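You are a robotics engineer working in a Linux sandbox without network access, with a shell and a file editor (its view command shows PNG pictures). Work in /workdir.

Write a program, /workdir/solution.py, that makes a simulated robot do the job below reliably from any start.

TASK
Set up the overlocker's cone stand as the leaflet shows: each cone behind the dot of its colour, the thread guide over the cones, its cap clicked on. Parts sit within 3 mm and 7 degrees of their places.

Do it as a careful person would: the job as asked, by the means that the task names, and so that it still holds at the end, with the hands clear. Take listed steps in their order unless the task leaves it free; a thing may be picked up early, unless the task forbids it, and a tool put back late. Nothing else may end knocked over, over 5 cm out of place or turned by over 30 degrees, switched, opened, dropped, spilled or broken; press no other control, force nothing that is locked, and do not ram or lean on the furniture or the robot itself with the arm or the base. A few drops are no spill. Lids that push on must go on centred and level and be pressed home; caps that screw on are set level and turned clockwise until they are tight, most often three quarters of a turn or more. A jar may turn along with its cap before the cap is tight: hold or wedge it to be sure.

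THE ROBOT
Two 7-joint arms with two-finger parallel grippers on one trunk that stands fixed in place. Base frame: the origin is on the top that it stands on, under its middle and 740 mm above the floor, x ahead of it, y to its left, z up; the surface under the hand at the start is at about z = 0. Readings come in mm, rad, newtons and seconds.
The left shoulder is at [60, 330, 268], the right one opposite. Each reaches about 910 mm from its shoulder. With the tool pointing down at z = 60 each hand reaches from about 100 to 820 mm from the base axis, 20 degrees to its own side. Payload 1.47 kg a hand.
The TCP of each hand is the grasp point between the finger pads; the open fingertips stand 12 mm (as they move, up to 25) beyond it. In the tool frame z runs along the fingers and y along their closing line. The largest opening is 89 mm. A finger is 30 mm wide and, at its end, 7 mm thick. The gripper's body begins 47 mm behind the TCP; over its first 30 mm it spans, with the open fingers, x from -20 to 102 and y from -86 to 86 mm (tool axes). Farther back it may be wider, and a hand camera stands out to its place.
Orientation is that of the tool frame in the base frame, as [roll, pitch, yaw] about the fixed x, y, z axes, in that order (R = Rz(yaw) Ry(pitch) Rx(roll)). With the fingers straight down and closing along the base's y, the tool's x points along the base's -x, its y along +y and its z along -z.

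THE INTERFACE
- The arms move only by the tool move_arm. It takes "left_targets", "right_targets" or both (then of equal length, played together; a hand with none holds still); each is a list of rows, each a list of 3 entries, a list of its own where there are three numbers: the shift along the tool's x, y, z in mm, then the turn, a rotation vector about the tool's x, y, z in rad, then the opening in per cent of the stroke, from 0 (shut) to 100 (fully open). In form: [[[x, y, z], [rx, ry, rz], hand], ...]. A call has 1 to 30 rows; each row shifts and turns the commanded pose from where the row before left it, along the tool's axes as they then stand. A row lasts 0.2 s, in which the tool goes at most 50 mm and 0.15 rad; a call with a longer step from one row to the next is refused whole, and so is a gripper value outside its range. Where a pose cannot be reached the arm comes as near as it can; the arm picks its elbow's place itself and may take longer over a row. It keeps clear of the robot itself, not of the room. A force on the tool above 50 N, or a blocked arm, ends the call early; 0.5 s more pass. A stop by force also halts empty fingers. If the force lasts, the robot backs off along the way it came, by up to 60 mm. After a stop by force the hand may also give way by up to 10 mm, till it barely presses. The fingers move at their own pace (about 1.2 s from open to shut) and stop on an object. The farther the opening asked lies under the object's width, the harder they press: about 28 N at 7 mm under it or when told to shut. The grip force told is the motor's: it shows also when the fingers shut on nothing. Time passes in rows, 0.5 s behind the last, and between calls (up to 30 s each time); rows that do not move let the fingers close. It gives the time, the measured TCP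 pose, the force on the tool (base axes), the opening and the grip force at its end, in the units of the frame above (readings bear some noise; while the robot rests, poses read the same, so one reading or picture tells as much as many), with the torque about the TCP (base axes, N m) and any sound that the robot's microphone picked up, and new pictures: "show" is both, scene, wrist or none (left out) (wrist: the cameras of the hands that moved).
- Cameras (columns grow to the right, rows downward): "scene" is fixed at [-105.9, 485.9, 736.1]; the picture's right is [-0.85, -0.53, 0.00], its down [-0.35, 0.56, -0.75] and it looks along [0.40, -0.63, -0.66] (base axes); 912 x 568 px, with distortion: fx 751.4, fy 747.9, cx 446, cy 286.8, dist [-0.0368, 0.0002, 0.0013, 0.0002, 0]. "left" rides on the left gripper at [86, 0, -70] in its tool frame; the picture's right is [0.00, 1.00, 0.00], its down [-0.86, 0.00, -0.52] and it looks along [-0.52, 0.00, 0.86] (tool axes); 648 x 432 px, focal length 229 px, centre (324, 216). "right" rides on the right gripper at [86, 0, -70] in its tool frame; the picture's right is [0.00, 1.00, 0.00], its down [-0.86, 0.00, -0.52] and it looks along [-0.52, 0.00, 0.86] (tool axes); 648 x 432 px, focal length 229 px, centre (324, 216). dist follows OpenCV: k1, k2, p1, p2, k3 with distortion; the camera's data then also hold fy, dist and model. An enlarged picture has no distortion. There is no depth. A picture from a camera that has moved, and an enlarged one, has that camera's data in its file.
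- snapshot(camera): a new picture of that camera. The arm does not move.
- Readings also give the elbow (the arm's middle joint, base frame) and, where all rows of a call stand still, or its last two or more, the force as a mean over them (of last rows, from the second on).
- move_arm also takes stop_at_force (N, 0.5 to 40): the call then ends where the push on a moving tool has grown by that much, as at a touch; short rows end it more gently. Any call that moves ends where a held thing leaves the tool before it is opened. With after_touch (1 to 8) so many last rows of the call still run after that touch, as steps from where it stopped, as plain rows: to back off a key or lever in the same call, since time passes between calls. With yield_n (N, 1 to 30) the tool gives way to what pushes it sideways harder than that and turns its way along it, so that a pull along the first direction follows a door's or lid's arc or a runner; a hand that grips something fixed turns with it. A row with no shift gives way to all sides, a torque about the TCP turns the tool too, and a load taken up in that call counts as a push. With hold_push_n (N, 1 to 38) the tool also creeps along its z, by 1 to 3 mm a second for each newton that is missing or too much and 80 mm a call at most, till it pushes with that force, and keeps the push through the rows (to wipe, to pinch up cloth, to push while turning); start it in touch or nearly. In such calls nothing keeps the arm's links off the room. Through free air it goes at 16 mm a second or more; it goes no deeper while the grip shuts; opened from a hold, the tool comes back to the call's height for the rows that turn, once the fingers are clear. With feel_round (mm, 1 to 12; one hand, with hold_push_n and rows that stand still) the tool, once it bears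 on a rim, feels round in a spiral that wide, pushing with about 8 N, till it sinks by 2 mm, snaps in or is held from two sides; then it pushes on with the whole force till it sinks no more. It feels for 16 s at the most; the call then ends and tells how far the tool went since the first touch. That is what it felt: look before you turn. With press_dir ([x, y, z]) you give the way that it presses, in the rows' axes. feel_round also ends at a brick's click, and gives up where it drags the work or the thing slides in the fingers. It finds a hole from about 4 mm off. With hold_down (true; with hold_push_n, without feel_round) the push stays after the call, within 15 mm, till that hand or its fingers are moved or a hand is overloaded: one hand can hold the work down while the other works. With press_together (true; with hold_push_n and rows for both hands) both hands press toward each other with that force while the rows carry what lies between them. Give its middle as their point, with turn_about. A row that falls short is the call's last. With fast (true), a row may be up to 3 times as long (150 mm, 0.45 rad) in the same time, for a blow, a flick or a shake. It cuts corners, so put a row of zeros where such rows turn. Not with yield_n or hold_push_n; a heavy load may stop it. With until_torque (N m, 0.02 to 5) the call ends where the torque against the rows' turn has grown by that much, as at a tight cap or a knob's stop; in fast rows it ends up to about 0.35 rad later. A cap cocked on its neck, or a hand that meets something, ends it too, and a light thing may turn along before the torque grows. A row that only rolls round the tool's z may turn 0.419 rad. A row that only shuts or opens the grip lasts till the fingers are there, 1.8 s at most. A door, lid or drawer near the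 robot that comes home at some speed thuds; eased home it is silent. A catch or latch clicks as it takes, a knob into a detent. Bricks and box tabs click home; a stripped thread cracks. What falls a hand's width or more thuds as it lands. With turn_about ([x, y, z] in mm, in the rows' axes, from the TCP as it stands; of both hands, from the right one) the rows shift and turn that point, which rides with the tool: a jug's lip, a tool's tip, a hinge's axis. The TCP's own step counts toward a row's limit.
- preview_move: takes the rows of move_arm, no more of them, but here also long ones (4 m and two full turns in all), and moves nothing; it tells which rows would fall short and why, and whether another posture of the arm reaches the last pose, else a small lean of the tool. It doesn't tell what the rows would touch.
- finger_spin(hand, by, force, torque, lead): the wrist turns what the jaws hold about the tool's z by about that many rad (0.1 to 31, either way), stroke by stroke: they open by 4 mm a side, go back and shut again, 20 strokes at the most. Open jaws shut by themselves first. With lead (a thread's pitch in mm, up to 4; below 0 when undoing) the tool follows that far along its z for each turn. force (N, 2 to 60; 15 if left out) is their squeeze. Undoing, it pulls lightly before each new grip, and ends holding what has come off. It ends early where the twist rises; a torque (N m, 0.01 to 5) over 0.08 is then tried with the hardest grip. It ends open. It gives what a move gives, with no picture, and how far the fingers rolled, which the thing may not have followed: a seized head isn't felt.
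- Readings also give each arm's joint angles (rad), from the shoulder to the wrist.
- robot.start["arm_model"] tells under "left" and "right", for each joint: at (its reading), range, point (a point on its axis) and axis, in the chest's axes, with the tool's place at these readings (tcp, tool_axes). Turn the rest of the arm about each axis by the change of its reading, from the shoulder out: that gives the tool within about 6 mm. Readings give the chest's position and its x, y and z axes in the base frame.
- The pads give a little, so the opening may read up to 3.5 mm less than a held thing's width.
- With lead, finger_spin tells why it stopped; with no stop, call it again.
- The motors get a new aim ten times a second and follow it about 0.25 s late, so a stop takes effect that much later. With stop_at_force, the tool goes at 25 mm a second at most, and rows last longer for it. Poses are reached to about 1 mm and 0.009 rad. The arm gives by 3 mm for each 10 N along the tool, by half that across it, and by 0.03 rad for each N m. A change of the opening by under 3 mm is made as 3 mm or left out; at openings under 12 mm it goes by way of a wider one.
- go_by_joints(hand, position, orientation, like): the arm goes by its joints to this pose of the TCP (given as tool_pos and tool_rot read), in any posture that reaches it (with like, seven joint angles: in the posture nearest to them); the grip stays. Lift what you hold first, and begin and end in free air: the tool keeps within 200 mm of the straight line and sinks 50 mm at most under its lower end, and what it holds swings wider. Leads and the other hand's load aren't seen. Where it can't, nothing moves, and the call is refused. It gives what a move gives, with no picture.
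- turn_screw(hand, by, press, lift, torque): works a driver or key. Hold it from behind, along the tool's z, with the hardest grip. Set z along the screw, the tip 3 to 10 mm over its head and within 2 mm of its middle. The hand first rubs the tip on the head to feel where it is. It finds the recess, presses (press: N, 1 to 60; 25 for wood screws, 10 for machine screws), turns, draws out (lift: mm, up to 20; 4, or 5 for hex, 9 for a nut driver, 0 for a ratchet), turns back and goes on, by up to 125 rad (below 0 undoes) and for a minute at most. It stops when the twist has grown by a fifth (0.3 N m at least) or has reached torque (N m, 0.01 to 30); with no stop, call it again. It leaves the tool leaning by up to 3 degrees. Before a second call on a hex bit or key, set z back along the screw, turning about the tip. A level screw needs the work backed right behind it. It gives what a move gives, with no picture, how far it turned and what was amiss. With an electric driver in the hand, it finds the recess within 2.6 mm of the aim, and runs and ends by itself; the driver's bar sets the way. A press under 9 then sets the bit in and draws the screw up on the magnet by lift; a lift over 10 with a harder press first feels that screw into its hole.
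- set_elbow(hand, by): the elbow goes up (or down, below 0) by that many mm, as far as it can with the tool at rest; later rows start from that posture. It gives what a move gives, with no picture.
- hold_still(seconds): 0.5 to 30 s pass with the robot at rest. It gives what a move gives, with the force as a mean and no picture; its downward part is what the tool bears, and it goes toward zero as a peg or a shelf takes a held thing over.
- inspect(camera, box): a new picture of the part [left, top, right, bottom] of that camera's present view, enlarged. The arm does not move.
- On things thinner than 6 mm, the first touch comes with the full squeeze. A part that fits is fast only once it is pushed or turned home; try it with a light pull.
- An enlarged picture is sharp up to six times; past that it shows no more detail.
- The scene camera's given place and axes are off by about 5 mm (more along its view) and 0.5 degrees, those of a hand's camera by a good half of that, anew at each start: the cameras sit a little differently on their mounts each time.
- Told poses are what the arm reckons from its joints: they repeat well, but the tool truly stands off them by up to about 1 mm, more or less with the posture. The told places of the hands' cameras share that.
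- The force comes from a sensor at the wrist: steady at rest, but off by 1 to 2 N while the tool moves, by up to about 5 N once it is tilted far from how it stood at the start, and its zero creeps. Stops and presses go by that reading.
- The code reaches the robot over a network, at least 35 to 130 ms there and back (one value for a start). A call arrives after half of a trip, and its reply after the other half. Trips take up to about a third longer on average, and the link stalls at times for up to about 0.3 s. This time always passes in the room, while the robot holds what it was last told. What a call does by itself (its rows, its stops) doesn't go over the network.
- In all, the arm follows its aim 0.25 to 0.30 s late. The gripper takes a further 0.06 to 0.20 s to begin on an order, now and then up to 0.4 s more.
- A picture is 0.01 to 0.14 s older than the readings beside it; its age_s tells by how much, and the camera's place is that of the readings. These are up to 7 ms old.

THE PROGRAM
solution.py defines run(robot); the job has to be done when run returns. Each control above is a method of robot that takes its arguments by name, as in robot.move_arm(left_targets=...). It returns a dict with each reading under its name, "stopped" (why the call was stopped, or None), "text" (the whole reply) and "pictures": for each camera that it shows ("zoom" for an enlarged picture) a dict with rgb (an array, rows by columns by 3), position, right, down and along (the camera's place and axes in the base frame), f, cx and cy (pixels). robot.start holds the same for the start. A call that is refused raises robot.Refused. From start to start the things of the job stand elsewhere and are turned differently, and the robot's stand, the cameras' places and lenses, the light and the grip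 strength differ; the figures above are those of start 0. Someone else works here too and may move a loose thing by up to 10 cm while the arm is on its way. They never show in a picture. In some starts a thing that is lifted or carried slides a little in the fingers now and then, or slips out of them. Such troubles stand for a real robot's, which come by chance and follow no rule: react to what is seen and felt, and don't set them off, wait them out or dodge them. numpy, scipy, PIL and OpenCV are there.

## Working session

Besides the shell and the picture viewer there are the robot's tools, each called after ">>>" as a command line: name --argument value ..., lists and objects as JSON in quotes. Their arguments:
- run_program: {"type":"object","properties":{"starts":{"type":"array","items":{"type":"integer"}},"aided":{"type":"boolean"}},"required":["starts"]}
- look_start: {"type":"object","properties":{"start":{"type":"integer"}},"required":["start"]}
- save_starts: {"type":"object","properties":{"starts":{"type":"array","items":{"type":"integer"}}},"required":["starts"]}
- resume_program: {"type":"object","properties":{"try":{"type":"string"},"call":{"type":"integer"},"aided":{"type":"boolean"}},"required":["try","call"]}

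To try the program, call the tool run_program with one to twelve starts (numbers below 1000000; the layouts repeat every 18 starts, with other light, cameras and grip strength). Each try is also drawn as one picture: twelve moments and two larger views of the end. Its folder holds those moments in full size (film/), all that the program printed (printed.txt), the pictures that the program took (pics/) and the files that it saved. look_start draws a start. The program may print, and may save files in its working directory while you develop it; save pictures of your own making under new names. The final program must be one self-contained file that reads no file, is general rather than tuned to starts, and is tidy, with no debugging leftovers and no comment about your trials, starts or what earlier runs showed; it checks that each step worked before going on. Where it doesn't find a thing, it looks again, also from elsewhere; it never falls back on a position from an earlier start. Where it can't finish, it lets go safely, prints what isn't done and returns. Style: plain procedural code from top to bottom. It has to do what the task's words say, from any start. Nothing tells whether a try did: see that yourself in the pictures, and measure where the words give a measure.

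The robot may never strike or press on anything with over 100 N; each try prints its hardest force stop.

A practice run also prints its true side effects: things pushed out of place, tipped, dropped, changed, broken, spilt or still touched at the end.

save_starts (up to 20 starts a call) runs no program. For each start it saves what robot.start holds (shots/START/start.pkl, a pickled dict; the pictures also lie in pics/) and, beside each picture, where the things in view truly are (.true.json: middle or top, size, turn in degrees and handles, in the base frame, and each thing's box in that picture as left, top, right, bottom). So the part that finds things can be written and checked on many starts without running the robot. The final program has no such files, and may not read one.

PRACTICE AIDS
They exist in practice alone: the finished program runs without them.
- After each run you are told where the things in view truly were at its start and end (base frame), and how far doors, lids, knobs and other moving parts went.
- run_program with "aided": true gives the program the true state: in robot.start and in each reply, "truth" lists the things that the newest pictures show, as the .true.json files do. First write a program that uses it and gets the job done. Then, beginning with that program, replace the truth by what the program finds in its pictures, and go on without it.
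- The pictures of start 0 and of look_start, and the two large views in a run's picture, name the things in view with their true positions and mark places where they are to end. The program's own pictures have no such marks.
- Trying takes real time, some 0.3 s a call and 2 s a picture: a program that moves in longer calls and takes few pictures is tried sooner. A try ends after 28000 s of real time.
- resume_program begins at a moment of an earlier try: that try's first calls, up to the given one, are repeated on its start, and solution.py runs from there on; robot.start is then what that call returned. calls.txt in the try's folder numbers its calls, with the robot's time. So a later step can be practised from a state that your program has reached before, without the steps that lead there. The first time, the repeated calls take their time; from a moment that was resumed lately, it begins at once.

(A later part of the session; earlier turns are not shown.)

```bash
cd /workdir && cat src/c1_fit.py src/c2_find.py
```

```text
# ---------------------------------------------------------------- fitting a shape to pictures

BODIES = {kind: [np.unique(ConvexHull(np.vstack([ring[::1 + len(ring) // 40] for ring in rings])).equations.round(4), axis=0)
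                 for rings, _ in shape] for kind, shape in SHAPES.items()}


def project(view, points):
    """The pixels where points show, and how many pixels make a millimetre there."""
    local = (points - view.camera[:3, 3]) @ view.camera[:3, :3]
    scale = view.f / np.maximum(local[..., 2:], 5)
    return local[..., :2] * scale + view.centre, scale[..., 0]


def sample(image, pixels):
    return cv2.remap(image, pixels.astype(np.float32), None, cv2.INTER_LINEAR)


def blot(mask, pixels):
    cv2.fillConvexPoly(mask, cv2.convexHull(pixels.round().astype(np.int32)), 0)


def view_of(job, hand, reply):
    """A hand camera's picture, with where it was taken from and which of it is clear of the hand."""
    picture = reply['pictures'].get('zoom') or reply['pictures'][hand]
    camera = shift(*picture['position'])
    camera[:3, :3] = np.c_[picture['right'], picture['down'], picture['along']]
    view = SimpleNamespace(hand=hand, camera=camera @ job.mounts[hand], f=picture['f'], rgb=picture['rgb'],
                           centre=np.array([picture['cx'], picture['cy']]) - 0.5, edges={}, tints={},
                           clear=np.pad(np.ones(np.subtract(picture['rgb'].shape[:2], 6), np.float32), 3))
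    half = job.now[hand + '_grip_width'] / 2
    finger = np.vstack([oblong(31, 10, fingertips(2 * half) + 1, 0, half + 4.5),
                        oblong(33, 26, -25, 0, half + 12.5), oblong(33, 26, -60, 0, half + 12.5)])
    knuckle = np.vstack([oblong(38, 24, -12, 0, half + 16), oblong(38, half + 30, -60, 0, half / 2 + 35)])
    palm = np.vstack(block(72, 130, -80, -46, -4))
    for corners in (finger, finger * [1, -1, 1], knuckle, knuckle * [1, -1, 1], palm):
        blot(view.clear, project(view, moved(tool_pose(job, hand), corners))[0])
    return view


def is_behind(eye, points, pose, planes):
    """Which of the points a convex body hides from the eye."""
    heights = moved(inverse(pose), np.vstack([eye, points])) @ planes[:, :3].T + planes[:, 3] + 0.25
    start, end = heights[0], heights[1:]
    crossing = start / (start - end + 1e-9)
    enters = np.where(start > 0, np.where(end > 0, 2, crossing), 0).max(axis=1)
    leaves = np.where((start <= 0) & (end > 0), crossing, 1).min(axis=1)
    return enters < leaves


def in_sight(view, points, items):
    """Which of the points are in the picture and hidden neither by the hand nor by these things."""
    pixels, _ = project(view, points)
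    seen = sample(view.clear, pixels[None])[0] > 0.5
    low, high = pixels[seen].min(axis=0, initial=1e6), pixels[seen].max(axis=0, initial=-1e6)
    for item in items:
        covered, _ = project(view, moved(item.pose, CORNERS[item.kind]))
        if (covered.min(axis=0) < high).all() and (covered.max(axis=0) > low).all():
            for planes in BODIES[item.kind]:
                seen[seen] = ~is_behind(view.camera[:3, 3], points[seen], item.pose, planes)
    return seen


def outline(view, item, others):
    """Points on the edges that a thing shows in a picture, and the pixel directions across these edges."""
    lines = []
    for rings, edges in SHAPES[item.kind]:
        corners = np.vstack(rings)
        pixels, _ = project(view, moved(item.pose, corners))
        lines += [corners[cv2.convexHull(pixels.astype(np.float32), returnPoints=False)[:, 0]]] + edges
    lines = [moved(item.pose, along_edges(line, max(2.5, np.ptp(CORNERS[item.kind]) / 100))) for line in lines]
    starts, ends = np.vstack(lines), np.vstack([np.roll(line, -1, axis=0) for line in lines])
    seen = in_sight(view, (starts + ends) / 2, [item] + others)
    along = unit(project(view, ends[seen])[0] - project(view, starts[seen])[0])
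    return (starts + ends)[seen] / 2, along[:, ::-1] * [1, -1]


def edge_strength(view, blur, pixels, across):
    """How clearly, from 0 to 1, the picture changes in the direction `across` at each row of pixels."""
    blur = round(max(1.0, blur))
    if blur not in view.edges:
        smooth = cv2.GaussianBlur(view.rgb + np.float32(12), (0, 0), blur)
        level = cv2.GaussianBlur(smooth, (0, 0), 2 * blur)
        red, green, blue = np.moveaxis((cv2.Sobel(smooth, -1, 1, 0) + 1j * cv2.Sobel(smooth, -1, 0, 1)) / level, 2, 0)
        squares = (0.3 * blur) ** 2 * ((red + green + blue) ** 2 / 9 + 2 * (red - green) ** 2 + 2 * (blue - green) ** 2)
        view.edges[blur] = np.dstack([squares.real, squares.imag]).astype(np.float32)
    doubled = np.c_[across[:, 0] ** 2 - across[:, 1] ** 2, 2 * across[:, 0] * across[:, 1]]
    step = np.sqrt(np.maximum(0, np.einsum('ijk,ik->ij', sample(view.edges[blur], pixels), doubled)))
    return step / (step + 0.1)


def match_edges(view, item, others, reach):
    """Pairs the thing's outline with the nearest edges of the picture, up to `reach` mm away.

    Gives the points, the normals of the planes through the eye that they should lie in, and the
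    weights of these pairs; None where the thing is out of sight.
    """
    points, across = outline(view, item, others)
    if len(points) < 8:
        return None
    pixels, scale = project(view, points)
    steps = np.linspace(-1, 1, 25)
    probes = pixels[:, None] + across[:, None] * (np.maximum(reach * scale, 1.5)[:, None] * steps)[..., None]
    strength = edge_strength(view, np.median(scale) * reach / 7, probes, across)
    peaks = (strength >= np.roll(strength, 1, axis=1)) & (strength >= np.roll(strength, -1, axis=1))
    merit = (strength * peaks * np.exp(-steps ** 2))[:, 1:-1]
    found = probes[np.arange(len(points)), merit.argmax(axis=1) + 1]
    normals = np.c_[across, -np.sum(across * (found - view.centre), axis=1) / view.f] @ view.camera[:3, :3].T
    return SimpleNamespace(view=view, points=points, normals=normals, weights=merit.max(axis=1),
                           noise=np.maximum(reach / 4, 0.5 / scale))


def misfit(match, motion):
    """The weighted gaps between matched edges once the thing has moved; wild ones count for little."""
    gaps = np.sum((moved(motion, match.points) - match.view.camera[:3, 3]) * match.normals, axis=1) / match.noise
    return match.weights * gaps / np.sqrt(1 + gaps ** 2 / 2) * np.sqrt(min(1, 60 / len(gaps)))


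def change_in(frame, change):
    """The motion in the base frame for a shift and a turn in this frame's axes."""
    return frame @ shift(*change[:3]) @ turn(*change[3:]) @ inverse(frame)


def scan(views, item, others, frame, span):
    """Shifts the thing, by up to `span` along the frame's axes, to where its outline meets most edges."""
    step = max(1.2, max(span) / (8 if min(span) else 12))
    grid = np.stack(np.meshgrid(*[step * np.arange(-(size // step), size // step + 1) for size in span]), axis=-1)
    shifts = grid.reshape(-1, 3) @ frame[:3, :3].T
    score = -0.03 * np.linalg.norm(shifts, axis=1) / max(span)
    for view in views:
        points, across = outline(view, item, others)
        if len(points) >= 8:
            few = slice(None, None, 1 + len(points) // 200)
            pixels, scale = project(view, points[few, None] + shifts)
            score += edge_strength(view, 0.5 * step * np.median(scale), pixels, across[few]).mean(axis=0)
    item.pose = shift(*shifts[score.argmax()]) @ item.pose


def fit(views, item, others, frame, slack, span=None):
    """Moves the thing so that its outline lies on the pictures' edges. Returns how well it does, 0 to 1.

    `slack` tells how far off the thing's pose is likely to be, as shifts along and turns about the
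    axes of `frame`; `span` asks for a wider search first.
    """
    guess = item.pose
    if span:
        scan(views, item, others, frame, span)
    frame = item.pose @ inverse(guess) @ frame
    start, slack, amounts = item.pose, np.array(slack, float), np.zeros(6)
    for reach in (4, 2.5, 2.5, 1.5, 1.0, 0.7):
        matches = [match for view in views for match in [match_edges(view, item, others, reach)] if match]
        if not matches:
            return 0.0
        undo = start @ inverse(item.pose)

        def residuals(amounts):
            motion = change_in(frame, amounts * slack) @ undo
            return np.concatenate([misfit(match, motion) for match in matches] + [amounts])

        amounts = least_squares(residuals, amounts, method='lm', max_nfev=40).x
        item.pose = change_in(frame, amounts * slack) @ start
    return np.concatenate([match.weights for match in matches]).mean()


def calibrate(job, hand, views):
    """Works out how a camera really sits on its mount, from its pictures of the plate from all round."""
    for span in (18, 5):
        sights = []
        for view in views:
            seen = thing('plate', job.plate.pose)
            if fit([view], seen, [], seen.pose, (5, 5, 10, 0.01, 0.01, 0.01), (span, span, span)) > 0.33:
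                sights.append((match_edges(view, seen, [], 1.5), inverse(seen.pose)))

        def poses(amounts):
            return (change_in(np.eye(4), amounts[:6] * (4, 4, 10, 0.006, 0.006, 0.006)),
                    change_in(job.plate.pose, amounts[6:] * (8, 8, 0, 0, 0, 0.03)) @ job.plate.pose)

        def residuals(amounts):
            mount, pose = poses(amounts)
            return np.concatenate([misfit(match, match.view.camera @ inverse(match.view.camera @ mount) @ pose @ undo)
                                   for match, undo in sights] + [amounts])

        mount, job.plate.pose = poses(least_squares(residuals, np.zeros(12)).x)
        job.mounts[hand] = job.mounts[hand] @ mount
        for view in views:
            view.camera = view.camera @ mount


# ---------------------------------------------------------------- finding things by their colour

CELL = 3.0                                  # the table is searched in squares of this size

# The lowest and the highest redness, blueness and brightness of each tint, against white.
TINTS = {
    'white': ((-0.13, -0.07, -0.65), (0.07, 0.18, 9)),
    'steel': ((-0.14, -0.07, -1.4), (0.1, 0.25, 9)),
    'dark': ((-0.14, -0.11, -9), (0.14, 0.3, -0.55)),
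    'olive': ((-0.45, -0.26, -9), (-0.15, 0, -0.1)),
    'table': ((0.01, -0.35, -9), (0.2, -0.06, 9)),
    'wood': ((0.12, -0.55, -9), (0.33, -0.18, 9)),
    'orange': ((0.27, -9, -9), (0.8, -0.3, 9)),
    'red': ((0.85, -0.3, -9), (9, 9, 9)),
    'blue': ((-0.7, 0.45, -9), (0.2, 9, 9)),
    'green': ((-9, -9, -9), (-0.6, 0, 9)),
    'yellow': ((0, -9, -9), (0.31, -0.8, 9)),
}
TINT_OF = {'mat': 'olive', 'plate': 'white', 'rack': 'wood', 'low block': 'wood', 'tall block': 'wood',
           'pin': 'steel', 'felt': 'dark', 'holder': 'orange', 'thick mast': 'steel',
           'thin mast': 'steel', 'guide': 'white', 'cap': 'dark'}

# By how much a thing may be tipped over when it is at rest.
RESTS = {'pin': [1.571], 'holder': [0, 1.692, np.pi], 'cone': [0, 1.669], 'thick mast': [1.556],
         'thin mast': [1.524], 'cap': [0, 1.571, np.pi]}


def log_colours(rgb):
    """Redness, blueness and brightness, such that a change of light only adds a constant."""
    red, green, blue = np.moveaxis(np.log(rgb + np.float32(4)), -1, 0)
    return np.stack([red - green, blue - green, green], axis=-1)


def balance(job, hand, views):
    """Learns what white looks like in one camera: as the lightest patches that are not burnt out."""
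    pixels = np.vstack([view.rgb[:len(view.rgb) // 2].reshape(-1, 3) for view in views])
    pixels = pixels[pixels.max(axis=1) < 250]
    lightness = pixels.min(axis=1)
    job.whites[hand] = np.median(log_colours(pixels[lightness >= np.percentile(lightness, 97)]), axis=0)
    for view in views:
        view.tints = {}


def tinted(job, view, tint):
    """1 where the picture has this tint. Steel also has to stand out from what it lies on."""
    if tint not in view.tints:
        colours = log_colours(cv2.GaussianBlur(view.rgb, (0, 0), 0.7))
        mask = cv2.inRange(colours - job.whites[view.hand], *np.array(TINTS[tint], float)) > 0
        if tint == 'steel':
            background = log_colours(cv2.medianBlur(view.rgb, 1 + 2 * int(view.f / 12)))
            mask &= np.linalg.norm((colours - background) * [1, 1, 0.8], axis=2) > 0.1
        view.tints[tint] = np.packbits(mask)
    return np.unpackbits(view.tints[tint], count=view.clear.size).reshape(view.clear.shape).astype(np.float32)


def ground(job, points, margin=0.0):
    """The height of the table, or of the mat or the plate, under these points or within a margin of them."""
    heights = np.zeros(points.shape[:-1])
    for item in job.built:
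        if item.kind in ('mat', 'plate'):
            (low, high), _ = SHAPES[item.kind][0]
            level = moved(inverse(item.pose), points)[..., :2]
            inside = ((level > low[2, :2] - margin) & (level < low[0, :2] + margin)).all(axis=-1)
            heights[inside] = np.maximum(heights[inside], item.pose[2, 3] + high[0, 2])
    return heights


def ground_grid(job, low, high):
    """Points all over the ground between two corners."""
    x, y = np.meshgrid(np.arange(low[0], high[0], CELL), np.arange(low[1], high[1], CELL))
    grid = np.dstack([x, y, np.zeros_like(x)])
    grid[..., 2] = ground(job, grid)
    return grid


def votes(job, views, grid, tint, heights, known=()):
    """For each point of the grid, the share of the pictures that show the tint at all these heights over it."""
    total, weight = np.zeros((2, *grid.shape[:2]), np.float32)
    for view in views:
        clear = view.clear.copy()
        for item in known:
            for rings, _ in SHAPES[item.kind][item.kind in ('mat', 'plate'):]:
                blot(clear, project(view, moved(item.pose, np.vstack(rings)))[0])
        spots = [project(view, grid + [0, 0, height]) for height in heights]
        seen = np.min([sample(clear, pixels) for pixels, _ in spots], axis=0) * spots[0][1] ** 2
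        total += seen * np.min([sample(tinted(job, view, tint), pixels) for pixels, _ in spots], axis=0)
        weight += seen
    return total / (weight + 0.02)


def is_open_table(job, point):
    return (cv2.pointPolygonTest(job.table, point[:2], False) > 0
            and all(np.linalg.norm(point[:2] - foot) > 75 for foot in FEET.values())
            and np.linalg.norm(job.clutter[:, :2] - point[:2], axis=1).min(initial=99) > 15)


def resting(kind, tip):
    """The pose of a thing that rests tipped over by this angle, with its main body over the origin."""
    pose = turn(y=tip) @ shift(*-MIDDLES[kind])
    return shift(z=-moved(pose, CORNERS[kind])[:, 2].min()) @ pose


def is_round(kind, pose):
    """Whether a thing in this pose looks the same however it is turned about the vertical."""
    return len(SHAPES[kind][0][0][0]) > 4 and bool(abs(pose[2, 2]) > 0.8)


def hunches(job, views, grid, kind, tint, tip, count):
    """The poses in which a thing's footprint best covers patches of its tint on the table."""
    rest = resting(kind, tip)
    bodies = [moved(rest, np.vstack(rings)) for rings, _ in SHAPES[kind]]
    size, height = np.linalg.norm(np.vstack(bodies)[:, :2], axis=1).max(), bodies[0][:, 2].max()
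    heights = [0.2 * height, 0.85 * height] if height > 30 else [0.8 * height]
    shares = votes(job, views, grid, tint, heights, job.things + job.built)
    half = int(size / CELL) + 5
    yaws, flips = ([0], [0]) if is_round(kind, rest) else (np.arange(0, np.pi, min(0.26, 8 / size)), [0, np.pi])
    if kind in COMES_IN.values():
        yaws = [heading(job.plate.pose)]        # the wooden stands lie square with the plate
    best, best_yaw = np.zeros((2, *shares.shape), np.float32)
    for yaw in yaws:
        free = np.ones((2 * half + 1, 2 * half + 1), np.float32)
        for body in bodies:
            blot(free, moved(turn(z=yaw), body)[:, :2] / CELL + half)
        footprint, margin = 1 - free, free - cv2.erode(free, np.ones((7, 7)))
        kernel = footprint / footprint.sum() - margin / margin.sum()
        score = cv2.filter2D(shares, -1, kernel, borderType=cv2.BORDER_CONSTANT)
        best_yaw[score > best], best = yaw, np.maximum(best, score)
    peaks = np.argwhere((best == cv2.dilate(best, np.ones((11, 11)))) & (best > 0.12))
    peaks = [tuple(peak) for peak in peaks if is_open_table(job, grid[tuple(peak)])]
    return [shift(*grid[peak]) @ turn(z=best_yaw[peak] + flip) @ rest
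            for peak in sorted(peaks, key=lambda peak: -best[peak])[:count] for flip in flips]


def homes(job, kind):
    """Where a kind of part stands in its wooden stand."""
    spots = [shift(0, y) for y in RACK] if kind == 'pin' else [shift(z=REST * (kind == 'guide'))]
    return [item.pose @ spot for item in job.built if item.kind == COMES_IN.get(kind) for spot in spots]


def beside(job, item):
    """Everything that is known but this thing, and but the mat, which hides nothing."""
    return [other for other in job.things + job.built if other is not item and other.kind != 'mat']


def inner_points(item):
    corners = moved(item.pose, np.vstack([along_edges(ring, 20)[::1 + len(ring) // 10]
                                          for ring in SHAPES[item.kind][0][0]]))
    return np.vstack([middle(item) + share * (corners - middle(item)) for share in (0.5, 0.8)])


def best_views(job, views, item):
    """The few pictures that show a good part of a thing largest."""
    points = inner_points(item)
    shares = np.array([in_sight(view, points, beside(job, item)).mean() for view in views])
    merits = shares * (shares > 0.3) * [project(view, middle(item))[1] for view in views]
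    return [views[index] for index in np.argsort(merits)[::-1][:4] if merits[index] > 0.3 * merits.max()]


def fill(job, views, item):
    """How much of a thing shows its tint, 0 to 1; 1 where the pictures show too little of it to tell."""
    points = inner_points(item)
    shown = [sample(tinted(job, view, item.colour or TINT_OF[item.kind]), project(view, points)[0][None])[0]
             [in_sight(view, points, beside(job, item))] for view in views]
    shown = np.concatenate(shown + [[]])
    return shown.mean() if len(shown) > 0.6 * len(points) else 1.0


def land(job, item):
    """Moves a thing up or down till it rests on what is under it. Returns by how much."""
    points = moved(item.pose, SKINS[item.kind])
    lift = -points[:, 2].min()
    for other in job.things + job.built:
        corners = moved(other.pose, CORNERS[other.kind])
        if (corners.min(axis=0) < points.max(axis=0))[:2].all() and (corners.max(axis=0) > points.min(axis=0))[:2].all():
            for planes in BODIES[other.kind]:
                x, y, z = other.pose[:3, :3] @ planes[:, :3].T
                outside = moved(inverse(other.pose), points) @ planes[:, :3].T + planes[:, 3] + 3 * np.hypot(x, y)
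                upward = z > -0.01
                ways_out = -outside / np.where(upward, np.maximum(z, 0.01), z)
                top, bottom = ways_out[:, upward].min(axis=1), ways_out[:, ~upward].max(axis=1)
                lift = top[(top > bottom) & (bottom < 15)].max(initial=lift)
    item.pose = shift(z=lift) @ item.pose
    return abs(lift)


def settle(job, views, item, span, lies_free, tilted=False):
    """Fits a thing at about the lean that it is thought to have. One that lies free must rest on something."""
    spin, others = 0.1 * (not is_round(item.kind, item.pose)), beside(job, item)
    slack = (3, 3, 4, 0.15, 0.15, spin) if tilted else (3, 3, 0.4, 0.008, 0.008, spin)
    item.score = fit(views, item, others, shift(*middle(item)), slack, (span, span, 0))
    lift = land(job, item) if lies_free else 0
    if 1 < lift < 30:
        slack = (3, 3, 0.4, 0.01 + 0.03 * tilted, 0.01 + 0.03 * tilted, spin)
        item.score = fit(views, item, others, shift(*middle(item)), slack, (2 + lift, 2 + lift, 0))
        lift = land(job, item)
    item.score *= lift < 3.5


def unsettle(job, views, item, guess):
    """Tries whether a thing leans on something instead, from several tilts; it takes a clearly better fit."""
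    centre, to_beat = shift(*middle(thing(item.kind, guess))), item.score + 0.03
    size = 0.35 if item.kind in STANDS_ALONE else 0.15
    for tilt in [(0, 0, 0), *disc(size, 0)[::8]]:
        trial = thing(item.kind, centre @ turn(*tilt) @ inverse(centre) @ guess)
        settle(job, views, trial, 10, True, True)
        if trial.score > to_beat:
            item.pose, item.score, to_beat = trial.pose, trial.score, trial.score
        if trial.score > 0.58:
            break


def rethink(job, views, item):
    """Tries all the ways in which a stubby thing can rest where it is, and takes the one that fits best."""
    spot, to_beat = shift(*middle(item)[:2]), item.score + 0.04
    for rest in (resting(item.kind, tip) for tip in RESTS[item.kind]):
        for yaw in [0] if is_round(item.kind, rest) else np.arange(16) * np.pi / 8:
            trial = thing(item.kind, spot @ turn(z=yaw) @ rest)
            land(job, trial)
            settle(job, views, trial, 10, True)
            if trial.score > to_beat:
                item.pose, item.score, to_beat = trial.pose, trial.score, trial.score


def overlap(item, other):
    return np.linalg.norm(middle(item) - middle(other)) < (25 if item.kind == other.kind else 10)


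def find(job, views, grid, kind, colour=None, wanted=1, places=()):
    """Up to `wanted` things of one kind that the pictures show and that are not known yet.

    They are looked for at the given places, and, until enough are found, all over the grid.
    """
    known = [item for item in job.things + job.built if (item.kind in HANDLING) == (kind in HANDLING)]
    found = []
    for anywhere in (False, True):
        poses = places if not anywhere else [
            pose for tip in RESTS.get(kind, [0])
            for pose in hunches(job, views, grid, kind, colour or TINT_OF[kind], tip, wanted + 3)]
        trials = [thing(kind, pose, colour) for pose in poses]
        shown = [(item, best_views(job, views, item)) for item in trials]
        lie_free = anywhere and kind in HANDLING
        for item, near in shown:
            settle(job, near, item, 12, lie_free)
        for (item, near), guess in zip(shown, poses):
            if lie_free and near and not any(other.score > 0.52 and overlap(item, other) for other in trials):
                unsettle(job, near, item, guess)
        for item, near in shown:
            item.score *= 0.7 ** sum(overlap(item, other) and item.pose[:3, 2] @ other.pose[:3, 2] > 0.85
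                                     for other in job.refuted)
            item.score *= 1 if cv2.pointPolygonTest(job.table, middle(item)[:2], True) > 25 else 0.5
            item.score *= 1 if TINT_OF.get(kind) == 'steel' else np.sqrt(fill(job, near, item))
        for item in sorted(trials, key=lambda item: -item.score):
            if item.score > (0.3 if kind in HANDLING else 0.12) and not any(overlap(item, other) for other in known + found):
                found.append(item)
        if len(found) >= wanted:
            break
    return found[:wanted]
```

```bash
cd /workdir && cat src/c3_look.py src/d_plan.py
```

```text
# ---------------------------------------------------------------- looking

REACH = (-150, -1000), (800, 1000)          # the corners of the area that is searched
OVERVIEW = {'right': (-1.25, -0.35, 0.55), 'left': (-0.75, 0.15)}       # bearings to look from
PARTS = ([('cone', colour, 1) for colour in COLOURS]
         + [(kind, None, count) for kind, count in (('holder', 4), ('guide', 1), ('felt', 4), ('thick mast', 1),
                                                    ('thin mast', 1), ('pin', 4), ('cap', 1))])


def look(job, hand):
    return view_of(job, hand, job.robot.snapshot(camera=hand))


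def look_thoroughly(job, hand):
    """A picture, and enlargements of the part of it that lies ahead of the fingers."""
    boxes = [[30, 20, 354, 236], [294, 20, 618, 236]]
    return [look(job, hand)] + [view_of(job, hand, job.robot.inspect(camera=hand, box=box)) for box in boxes]


def look_closely(job, hand, points, margin):
    """An enlarged picture of these points, with a margin in mm around them."""
    wide = job.lenses[hand]
    wide.camera = tool_pose(job, hand) @ wide.on_tool @ job.mounts[hand]
    pixels, scale = project(wide, points)
    low, high = (pixels - margin * scale[:, None]).min(axis=0), (pixels + margin * scale[:, None]).max(axis=0)
    frame = np.array(wide.rgb.shape[1::-1])
    half = frame / 2 * np.clip(((high - low) / frame).max(), 1 / 6, 1)
    centre = np.clip((low + high) / 2, half, frame - half)
    box = [int(edge) for edge in (*(centre - half), *(centre + half))]
    return view_of(job, hand, job.robot.inspect(camera=hand, box=box))


def head(item):
    """Points on as much of a part as a close look takes in."""
    points = SKINS[item.kind]
    top = [0, 0, HANDLING[item.kind].height]
    reach = {'guide': 62, 'thick mast': 70, 'thin mast': 70}.get(item.kind, 999) if lean(item.pose) < 0.5 else 999
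    return moved(item.pose, points[np.linalg.norm(points - top, axis=1) < reach])


def overview(job, variant):
    """Pictures of the whole table from high up; each variant takes them from other places."""
    views = []
    for hand, angles in OVERVIEW.items():
        for angle in angles:
            twist = np.pi + (0, 1.3, -1.3)[variant % 3]
            pose = around(hand, angle + 0.2 * (variant % 2), 380, max(340, job.tallest + 90), twist)
            job.opening[hand] = STROKE
            travel(job, hand, pose, False)
            set_fingers(job, hand, STROKE)
            views += look_thoroughly(job, hand) if variant else [look(job, hand)]
    return views


def round_the_plate(job, hand):
    """Pictures of the plate from two heights and from all sides."""
    spot = min((job.plate.pose @ shift(0, y) for y in (-76, -38, 0, 38, 76)), key=lambda pose: abs(radius(hand, pose) - 400))
    views = []
    for z, twist in ((240, 0.6), (190, 0.6), (190, 2.2), (240, np.pi), (190, -2.2), (190, -0.6), (240, -1.5)):
        pose = around(hand, bearing(hand, spot), radius(hand, spot), spot[2, 3] + z, twist)
        if posture(hand, pose, False):
            travel(job, hand, pose, False)
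            views.append(look(job, hand))
    line(job, hand, shift(z=60) @ job.aim[hand])
    return views


def measure_mat(job, views):
    """Finds the mat anew, now that the plate and the cameras are known."""
    job.built = [job.plate]
    job.mat.pose = (hunches(job, views, ground_grid(job, *REACH), 'mat', 'olive', 0, 1) + [job.mat.pose])[0]
    fit(views, job.mat, job.built, job.mat.pose, (3, 3, 0.1, 0, 0, 0.01), (20, 20, 0))
    job.built = [job.mat, job.plate]


def table_in(job, views):
    """The outline of the table top: the patch of its colour that lies round the mat."""
    grid = ground_grid(job, *REACH)
    on_mat = cv2.dilate((grid[..., 2] > 0).astype(np.uint8), np.ones((21, 21)))
    wood = on_mat | (votes(job, views, grid, 'table', [0]) > 0.6)
    _, patches = cv2.connectedComponents(cv2.erode(wood, np.ones((7, 7))))
    top = np.vstack([grid[patches == patches[grid[..., 2] > 0].max()],
                     moved(job.mat.pose, CORNERS['mat'] * [1.6, 1.2, 0])])
    return cv2.convexHull(top[:, :2].astype(np.float32))


def leaflet_in(job, views):
    """Points on the leaflet: the paper that leans away behind the mat."""
    grid = ground_grid(job, *REACH)
    paper = cv2.blur(votes(job, views, grid, 'white', [15]), (5, 5)) > 0.5
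    points = grid[::4, ::4][cv2.morphologyEx(paper.astype(np.uint8), cv2.MORPH_CLOSE, np.ones((15, 15)))[::4, ::4] > 0]
    x, y, _ = moved(inverse(job.plate.pose), points).T
    behind = (x > 230) & (np.abs(y) < 330)
    points[:, 2] = np.clip(2 * (x - x[behind].min(initial=300)) + 20, 0, 250)
    return points[behind & (x < 420)]


def dots_in(job, views):
    """The colours of the plate's dots, in the order of the pins."""
    hues = {'red': (1, 0.17), 'blue': (-0.3, 0.9), 'green': (-0.9, -0.4), 'yellow': (0.17, -1)}
    seen = []
    for y in SLOTS:
        points = moved(job.plate.pose, disc(3, PLATE, DOT, y)[::5])
        seen.append(sum((sample(log_colours(view.rgb) - job.whites[view.hand], project(view, points)[0][None])
                         [0, in_sight(view, points, []), :2]).sum(axis=0) for view in views))
    return max(permutations(COLOURS), key=lambda order: sum(unit(hue) @ hues[name] for hue, name in zip(seen, order)))


def take_note(job, views, low, high):
    """Brings the list of loose parts up to date with these pictures, between two corners of the table."""
    for item in job.things:
        inside = (middle(item)[:2] > low).all() and (middle(item)[:2] < high).all()
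        if inside and TINT_OF.get(item.kind) != 'steel' and fill(job, views, item) < 0.4:
            forget(job, item)
    grid = ground_grid(job, low, high)
    for kind, colour, count in PARTS:
        is_wanted = job.wanted == (kind, colour)
        known = [item for item in job.things if item.score >= DOUBTFUL or not is_wanted] + job.built
        missing = count - sum((item.kind, item.colour) == (kind, colour) for item in known)
        if missing > 0:
            job.things += find(job, views, grid, kind, colour, missing, homes(job, kind) + [job.seat] * is_wanted)
    take_stock(job)


def find_stands(job, views):
    """Finds the wooden stands that parts come in. The guide hides its rests, so they are found by way of it."""
    corners = moved(job.mat.pose, CORNERS['mat'])
    grid = ground_grid(job, corners.min(axis=0), corners.max(axis=0))
    for kind in ('rack', 'tall block', 'low block'):
        job.built += find(job, views, grid, kind)
    places = hunches(job, views, grid + [0, 0, REST], 'guide', 'white', 0, 3)
    job.built += [thing('rests', shift(z=-REST) @ guide.pose) for guide in find(job, views, grid, 'guide', places=places)]


def get_bearings(job):
    """Finds the fixed things, calibrates both hand cameras on the plate, and finds the parts."""
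    for hand in SHOULDERS:
        job.lenses[hand] = view_of(job, hand, job.robot.start)
        job.lenses[hand].on_tool = inverse(tool_pose(job, hand)) @ job.lenses[hand].camera
    views, job.table = [], np.float32(oblong(*np.ptp(REACH, axis=0), 0, *np.mean(REACH, axis=0))[:, :2])
    for variant in range(3):
        views += overview(job, variant)
        own = [view for view in views if view.hand == 'right']
        balance(job, 'right', own)
        job.built = []
        for kind in ('mat', 'plate'):
            job.built += find(job, own, ground_grid(job, *REACH), kind)
        if len(job.built) == 2:
            break
    else:
        raise Mishap('the mat and the base plate are not to be seen')
    job.mat, job.plate = job.built
    for hand in ('left', 'right'):
        views += round_the_plate(job, hand)
        own = [view for view in views if view.hand == hand]
        calibrate(job, hand, own)
        balance(job, hand, own)
    measure_mat(job, views)
    job.table, job.clutter, job.dots = table_in(job, views), leaflet_in(job, views), dots_in(job, views)
    job.wall = job.table[..., 0].max()
    find_stands(job, views)
    take_note(job, views, *REACH)


def survey(job, variant):
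    take_note(job, overview(job, variant), *REACH)


def look_around(job, hand):
    """Searches the table under the hand from three sides."""
    spot, views = job.aim[hand], []
    set_fingers(job, hand, STROKE)
    distance = np.clip(radius(hand, spot), 300, job.wall - 220)
    for twist in (sideways(job, hand), np.pi, -sideways(job, hand)):
        pose = around(hand, bearing(hand, spot), distance, max(260, job.tallest + 80), twist)
        travel(job, hand, pose, False)
        views += look_thoroughly(job, hand)
    take_note(job, views, spot[:2, 3] - 400, spot[:2, 3] + 400)


def look_again(job, plan):
    """Checks from above that the things around a part are as they were. Returns whether the part is."""
    spot = middle(plan.item)
    take_note(job, [look(job, plan.hand)], spot[:2] - 200, spot[:2] + 200)
    for item in like_things(job):
        if np.linalg.norm(middle(item) - spot) < 10:
            item.pose, plan.item = plan.item.pose, item
            return True
    return False


def measure_loose(job, hand, item):
    """Measures a loose part from close by. Returns whether it is there; if not, it is forgotten."""
    forget(job, item)
    expected = thing(item.kind, item.pose)
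    views = [look_closely(job, hand, head(item), 18)]
    lies_free = item.kind in STANDS_ALONE or item.kind == 'guide' or lean(item.pose) > 0.9
    settle(job, views, item, 15, lies_free)
    if not lies_free:
        item.score = fit(views, item, beside(job, item), item.pose @ shift(z=10), (0.5, 0.5, 0.2, 0.02, 0.02, 0.05))
    elif item.score < 0.62:
        unsettle(job, views, item, expected.pose)
    if item.kind == 'cap' or item.kind == 'holder' and item.score < 0.55:
        rethink(job, views, item)
    if item.kind in STANDS_ALONE:
        item.score *= np.sqrt(fill(job, views, item))
    if lies_free and item.score < 0.55:
        grid = ground_grid(job, middle(expected)[:2] - 120, middle(expected)[:2] + 120)
        for other in find(job, views, grid, item.kind, item.colour):
            if other.score > item.score + 0.03:
                item.pose, item.score = other.pose, other.score
    if item.score > 0.42:
        job.things.append(item)
    else:
        job.refuted.append(expected)
    take_stock(job)
    return item.score > 0.42


def measure_grip(job, plan, jolted=False):
    """Measures how the held part lies in the fingers, where it may have slid, or swung after a jolt."""
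    tool, kind = tool_pose(job, plan.hand), plan.item.kind
    squeezed = job.now[plan.hand + '_grip_width'] / 54 if kind == 'felt' else 1
    start, pads = tool @ np.diag([1, squeezed, 1, 1]) @ inverse(plan.grip), tool @ shift(z=15)
    held = thing(kind, start)
    views = [look_closely(job, plan.hand, head(held) if kind == 'guide' else moved(start, SKINS[kind]), 14)]
    in_line = plan.grip[2, 2] < -0.98
    held.score = fit(views, held, [], pads, (1, 0.3, 4, 0.004, 0.025, 0.004) if in_line else (3, 0.3, 3, 0.01, 0.08, 0.01),
                     (1.2 if in_line else 6, 0, 12))
    for angle in (0, 0.2, -0.2, 0.45, -0.45) if held.score < 0.55 and (jolted or not in_line) else ():
        trial = thing(kind, change_in(pads, (0, 0, 0, 0, angle, 0)) @ start)
        trial.score = fit(views, trial, [], pads, (3, 0.3, 3, 0.01, 0.1, 0.01), (18, 0, 14)) - 0.1
        held = max(held, trial, key=lambda option: option.score)
    if held.score > 0.36:
        plan.grip = plan.grip @ inverse(tool) @ start @ inverse(held.pose) @ tool


def measure_seat(job, plan, slot):
    """Measures what the held part is to go on, as its hand sees it from where it is."""
    hand, kind = plan.hand, plan.item.kind
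    held = thing(kind, tool_pose(job, hand) @ inverse(plan.grip))
    seat = seat_of(job, kind, slot)
    mouth = moved(seat, disc(18, HANDLING[kind].depth))
    base = job.fitted.get((RESTS_ON[kind], slot))
    if RESTS_ON[kind] in ('plate', 'pin'):
        mark = disc(42, PLATE, -8, SLOTS[slot]) if kind == 'cone' else disc(4, PLATE, DOT, SLOTS[slot])
        points = mouth if kind == 'thick mast' else np.vstack([mouth, moved(job.plate.pose, mark)])
        views = [look_closely(job, hand, points, 12)]
        before = job.plate.pose
        fit(views, job.plate, beside(job, job.plate) + [held], seat, (2, 2, 0.1, 0, 0, 0.002), (5, 5, 0))
        for item in job.fitted.values():
            item.pose = job.plate.pose @ inverse(before) @ item.pose
        play, span = 0.2, None
    else:
        views = [look_closely(job, hand, np.vstack([mouth, mouth - [0, 0, 35]]), 14)]
        play, span = 1.5, (4, 4, 0) if kind == 'cap' else (7, 7, 0)
    if base:
        base.score = fit(views, base, beside(job, base) + [held], base.pose @ shift(z=10),
                         (play, play, 0.1, 0.015, 0.015, 0.01), span)
    job.seat = seat_of(job, kind, slot)


def sits(job, hand, placed):
    """Whether a part that was let go shows in its place; its pose is then the measured one."""
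    play = 8 if placed.kind == 'guide' else 3
    if placed.kind == 'guide':
        placed.pose = change_in(placed.pose, SAG) @ placed.pose
    seat = middle(placed)
    views = [look_closely(job, hand, head(placed), 10 + play)]
    placed.score = fit(views, placed, beside(job, placed), placed.pose, (play / 4, play / 4, 0.2, 0.015, 0.015, 0.01),
                       (play, play, 0))
    if placed.kind == 'guide':
        foot = seat_of(job, 'thick mast', 0)
        x, y, z = moved(inverse(foot), placed.pose[:3, 3])
        job.fitted['thin mast', 0].pose = foot @ turn(-y / z, x / z) @ shift(z=FOOT['thin mast'])
    return placed.score > (0.38 if placed.kind == 'guide' else 0.52) and np.linalg.norm(middle(placed) - seat) < play + 1


# ---------------------------------------------------------------- choosing how to take and place a part

COLUMN = np.vstack([disc(1, z) for z in range(0, 331, 30)])


def take_stock(job):
    """Gathers the points that the hands keep clear of."""
    job.skins = [(item, moved(item.pose, SKINS[item.kind])) for item in job.things + job.built if item.kind != 'mat']
    job.tallest = max([points[:, 2].max() for _, points in job.skins] + [150.0])


def obstacles(job, hand, pose, without):
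    """The points of everything near a pose, and those of what the robot stands on."""
    points = np.vstack([points for item, points in job.skins if item is not without] + [job.clutter])
    sizes = {'left': 125, 'right': 125, 'trunk': 75, hand: 62}
    bases = np.vstack([COLUMN * [size, size, 1] + [*FEET[name], 0] for name, size in sizes.items()])
    return [group[np.linalg.norm(group[:, :2] - pose[:2, 3], axis=1) < 300] for group in (points, bases)]


def hand_clearances(tool, opening, tip, points):
    """The gaps between the points and the hand's pieces, each taken with all that lies behind it."""
    half = opening / 2
    # lowest x, highest x, half width in y, front z
    pieces = np.array([[-15, 15, half + 8, tip], [-15, 15, half + 15, tip - 8], [-18, 18, half + 28, -15],
                       [-18, 18, half + 44, -35], [-22, 102, 50, -47], [-56, 102, 55, -77]]).T[:, :, None]
    x, y, z = moved(inverse(tool), points).T
    outside = np.maximum([np.maximum(pieces[0] - x, x - pieces[1]), np.abs(y) - pieces[2], z - pieces[3]], 0)
    return np.linalg.norm(outside, axis=0).min(axis=1, initial=100)


def grips(item, askew):
    """Poses of the tool in a part's frame. The hand is in line with the part, or askew about the closing line."""
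    handling, upright = HANDLING[item.kind], lean(item.pose) < 0.9
    over = shift(z=handling.height) @ turn(x=np.pi)
    frames = [over] if lean(item.pose) > 2.3 else [np.eye(4)] + [turn(z=np.pi)] * (handling.sides == 1)
    # The fingertips reach past the part's axis, but their corners stay off the ground both while it
    # lies and while it stands. A cap that has rolled up to the mat is taken from above the mat's edge.
    if not askew:
        options = [(0, 0)] * bool(upright)
    elif upright:
        options = [(pitch, 9) for pitch in (0.3, 0.55, 0.8) if item.kind in STANDS_ALONE]
    else:
        options = [(pitch, min(9, handling.girth / 2 - 1.2 - 15 * abs(np.cos(pitch))))
                   for pitch in (0.55, 0.8, 1.05, 1.3, 1.57, 1.85, 2.1)] + [(1.57, 1.8)] * (item.kind == 'cap')
    for pitch, beyond in options:
        height = max(0.5, handling.tips - 2 * pitch if upright else handling.waist) + 15 * np.sin(pitch)
        for sign in (1, -1) if pitch else (0,):
            for frame in frames:
                yield (frame @ shift(-sign * beyond, 0, height) @ turn(y=sign * pitch) @ DOWN
                       @ shift(z=-fingertips(handling.width)))


def hang_of(grip):
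    return max(25.0, np.linalg.norm(grip[:3, 3]))


def is_off_the_ground(job, tool, opening, tip):
    corners = moved(tool, np.vstack([oblong(30, 14, tip), oblong(30, opening + 15, tip - 0.5),
                                     oblong(143, 100, -45, 32.5), oblong(162, 110, -80, 23)]))
    return (corners[:, 2] > ground(job, corners, 2.5) - 0.5).all()


def stances(job, hand, kind, pose, grip, without=None):
    """The best way in each of the arm's two postures to hold a part that is at this pose."""
    handling = HANDLING[kind]
    points, bases = obstacles(job, hand, pose, without)
    off_axis = np.linalg.norm(moved(inverse(pose), points)[:, :2], axis=1) > handling.width / 2 + 6
    around_it = np.vstack([points[off_axis | (lean(pose) > 0.9)], bases])
    tall = points[points[:, 2] > 60]
    tip = fingertips(handling.width)
    # A round part that lies is taken with the closing line about level.
    first = np.arctan2(pose[2, 1], pose[2, 0]) if not handling.sides and abs(pose[2, 2]) < 0.8 else 0
    best = {}
    for spin in first + np.linspace(0, 2 * np.pi, handling.sides or 36, endpoint=False):
        tool = pose @ turn(z=spin) @ grip
        if tool[2, 2] > -0.4 or abs(tool[2, 1]) > 0.55:
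            continue
        arms = [(flipped, arm, high) for flipped in (False, True) if (arm := posture(hand, tool, flipped))
                and (high := posture(hand, raised(job, tool, hang_of(grip)), flipped))]
        for opening in (handling.wide, handling.narrow) if arms else ():
            gaps = hand_clearances(tool, opening, tip, around_it)
            if gaps.min() > (4 if opening == handling.wide else 1) and is_off_the_ground(job, tool, opening, tip):
                break
        else:
            continue
        for flipped, arm, high in arms:
            joints = arm.wrist - np.outer([0, 70, 140], arm.forearm)
            room = np.r_[gaps, np.linalg.norm(tall[:, None] - joints, axis=2).min(initial=arm.wrist[2]) - 55]
            roll = arm.angles[6]
            cost = (np.sum(12 / room) + 6 * (opening == handling.narrow) + flipped * (1 + 7 * (radius(hand, tool) > 280))
                    + (max(0, 270 - radius(OTHER[hand], tool)) / 20) ** 2
                    + (max(0, high.span - 560) / 20) ** 2 + (max(0, 200 - arm.span) / 12) ** 2
                    + (3 * max(0, abs(roll) - 2.2)) ** 2 + 0.2 * abs(roll - job.now[hand + '_joint angles'][6])
                    + 20 * (np.pi - lean(tool)) ** 2 + 40 * abs(tool[2, 1]) * (lean(pose) > 0.9))
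            cost += 50 * sum((hand, flipped) == arm_barred and apart(tool, barred) < 25
                             and np.abs(tool - barred)[:3, :3].max() < 0.4 for arm_barred, barred in job.barred)
            has_room = room.min() > 1 and max(tool[0, 3], arm.wrist[0] - 50) < job.wall - 140
            if has_room and (flipped not in best or cost < best[flipped].cost):
                best[flipped] = SimpleNamespace(cost=cost, tool=tool, spin=spin, flipped=flipped, opening=opening)
    return best


def stands_up(kind, grip):
    """Whether a part can be stood on the mat in this grip."""
    return kind in STANDS_ALONE and grip[2, 2] < -0.45


def clear_places(job, plan, rests, seat):
    """Poses on the mat that have room for a part in one of these ways to rest, the handiest first."""
    length, width, top = CORNERS['mat'].max(axis=0) - [38, 38, 0]
    spots = moved(job.mat.pose, [[x, y, top] for x in np.linspace(-length, length, 7) for y in np.linspace(-width, width, 25)])
    taken = KDTree(np.vstack([points[:, :2] for item, points in job.skins if item is not plan.item]))
    detour = sum(np.linalg.norm(spots[:, :2] - pose[:2, 3], axis=1) for pose in (plan.item.pose, seat))
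    spots = spots[np.argsort(detour / 20 - np.minimum(taken.query(spots[:, :2])[0], 70))]
    for pose in [shift(*spot) @ rest for spot in [*spots[:12], *spots[12::3]] for rest in rests]:
        points = moved(pose, SKINS[plan.item.kind][::3])
        if taken.query(points[:, :2])[0].min() > 12 and np.ptp(ground(job, points)) < 1:
            put = stances(job, plan.hand, plan.item.kind, pose, plan.grip, plan.item).get(plan.take.flipped)
            if put:
                yield pose, put


def rests_in(kind, grip):
    """The ways in which a part can be put on the mat in this grip."""
    if stands_up(kind, grip):
        return [np.eye(4)]
    tips = [0] if kind == 'guide' else [tip for tip in RESTS.get(kind, []) if 1 < tip < 2]
    return [turn(z=yaw) @ resting(kind, tip) for tip in tips for yaw in np.arange(8) * np.pi / 4]


def stopover(job, plan, seat):
    """A clear place on the mat to set a part down, from where it can go on; None if there is none."""
    options = []
    for pose, put in clear_places(job, plan, rests_in(plan.item.kind, plan.grip), seat):
        onward = plan_part(job, [thing(plan.item.kind, pose, score=1)], seat, plan.stops - 1)
        if onward:
            options.append((put.cost + onward.cost, pose))
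        if len(options) == 4:
            break
    return min(options, key=lambda option: option[0], default=(0, None))[1]


def ways(job, items, seat, askew):
    """All ways to take one of these like things, each with the stance at the seat if it gets there."""
    plans, puts = [], {}
    for item in items:
        kind = item.kind
        for hand in SHOULDERS:
            for grip in grips(item, askew):
                for take in stances(job, hand, kind, item.pose, grip, item).values():
                    key = hand, grip.tobytes()
                    if key not in puts and not (askew and kind in STANDS_ALONE):
                        puts[key] = stances(job, hand, kind, seat @ shift(z=HANDLING[kind].short), grip, item)
                    put = puts.get(key, {}).get(take.flipped)
                    stops = 0 if put else 1 if stands_up(kind, grip) or kind not in STANDS_ALONE else 2
                    # What lies close to an arm reaches only the near seats, so it goes first.
                    cost = (take.cost + (put.cost if put else 70 * stops) + 6 * (job.at_work != {hand})
                            + 5 * (take.flipped != is_flipped(job, hand)) - 0.3 * max(0, 260 - radius(hand, item.pose))
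                            + 200 * max(0, DOUBTFUL - item.score))
                    if put or askew or kind in STANDS_ALONE or kind == 'guide':
                        plans.append(SimpleNamespace(cost=cost, item=item, hand=hand, grip=grip, take=take, put=put,
                                                     stops=stops))
    return plans


def plan_part(job, items, seat, stops=2):
    """The cheapest plan to bring one of these like things to the seat with at most so many stops, or None.

    The wrist cannot turn over with a load. A thing that cannot be taken in a way that reaches the
    seat gets a plan with no `put` but a `stop`: a better place, where it is set down first.
    """
    plans = ways(job, items, seat, False)
    if not any(plan.cost < 60 for plan in plans) and (stops or items and items[0].kind not in STANDS_ALONE):
        plans += ways(job, items, seat, True)
    for plan in sorted((plan for plan in plans if plan.cost < 260), key=lambda plan: plan.cost):
        plan.stop = stopover(job, plan, seat) if 0 < plan.stops <= stops else None
        if plan.put or plan.stop is not None:
            return plan
    return None


def plan_drag(job, item):
    """How shut fingertips on top of a hemmed-in felt can draw it to where it can be taken, or None."""
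    points, _ = obstacles(job, 'left', item.pose, item)
    under = (np.linalg.norm(points[:, :2] - middle(item)[:2], axis=1) < 25) & (points[:, 2] < middle(item)[2] + 6)
    higher = KDTree(points[points[:, 2] > points[under, 2].max(initial=item.pose[2, 3]) + 3, :2])
    pokes = [shift(z=HANDLING['felt'].height + 15 * abs(np.sin(pitch))) @ turn(y=pitch) @ DOWN @ shift(z=-fingertips(0))
             for pitch in (0.3, -0.3, 0.55, -0.55)]
    starts = [(hand, stance) for hand in SHOULDERS for poke in pokes
              for stance in stances(job, hand, 'fingertips', item.pose, poke, item).values()]
    for way in np.vstack([disc(size, 0)[::5] for size in (30, 45, 65)]):
        path = middle(item) + np.outer([0.3, 0.6, 1], way)
        options = [SimpleNamespace(cost=stance.cost, hand=hand, take=stance, way=way) for hand, stance in starts
                   if hand_clearances(shift(*way) @ stance.tool, 0, fingertips(0), points).min() > 3]
        goal = thing('felt', shift(*way) @ item.pose, score=1)
        if options and higher.query(path[:, :2])[0].min() > 26 and plan_part(job, [goal], job.seat):
            return min(options, key=lambda option: option.cost)
    return None
```

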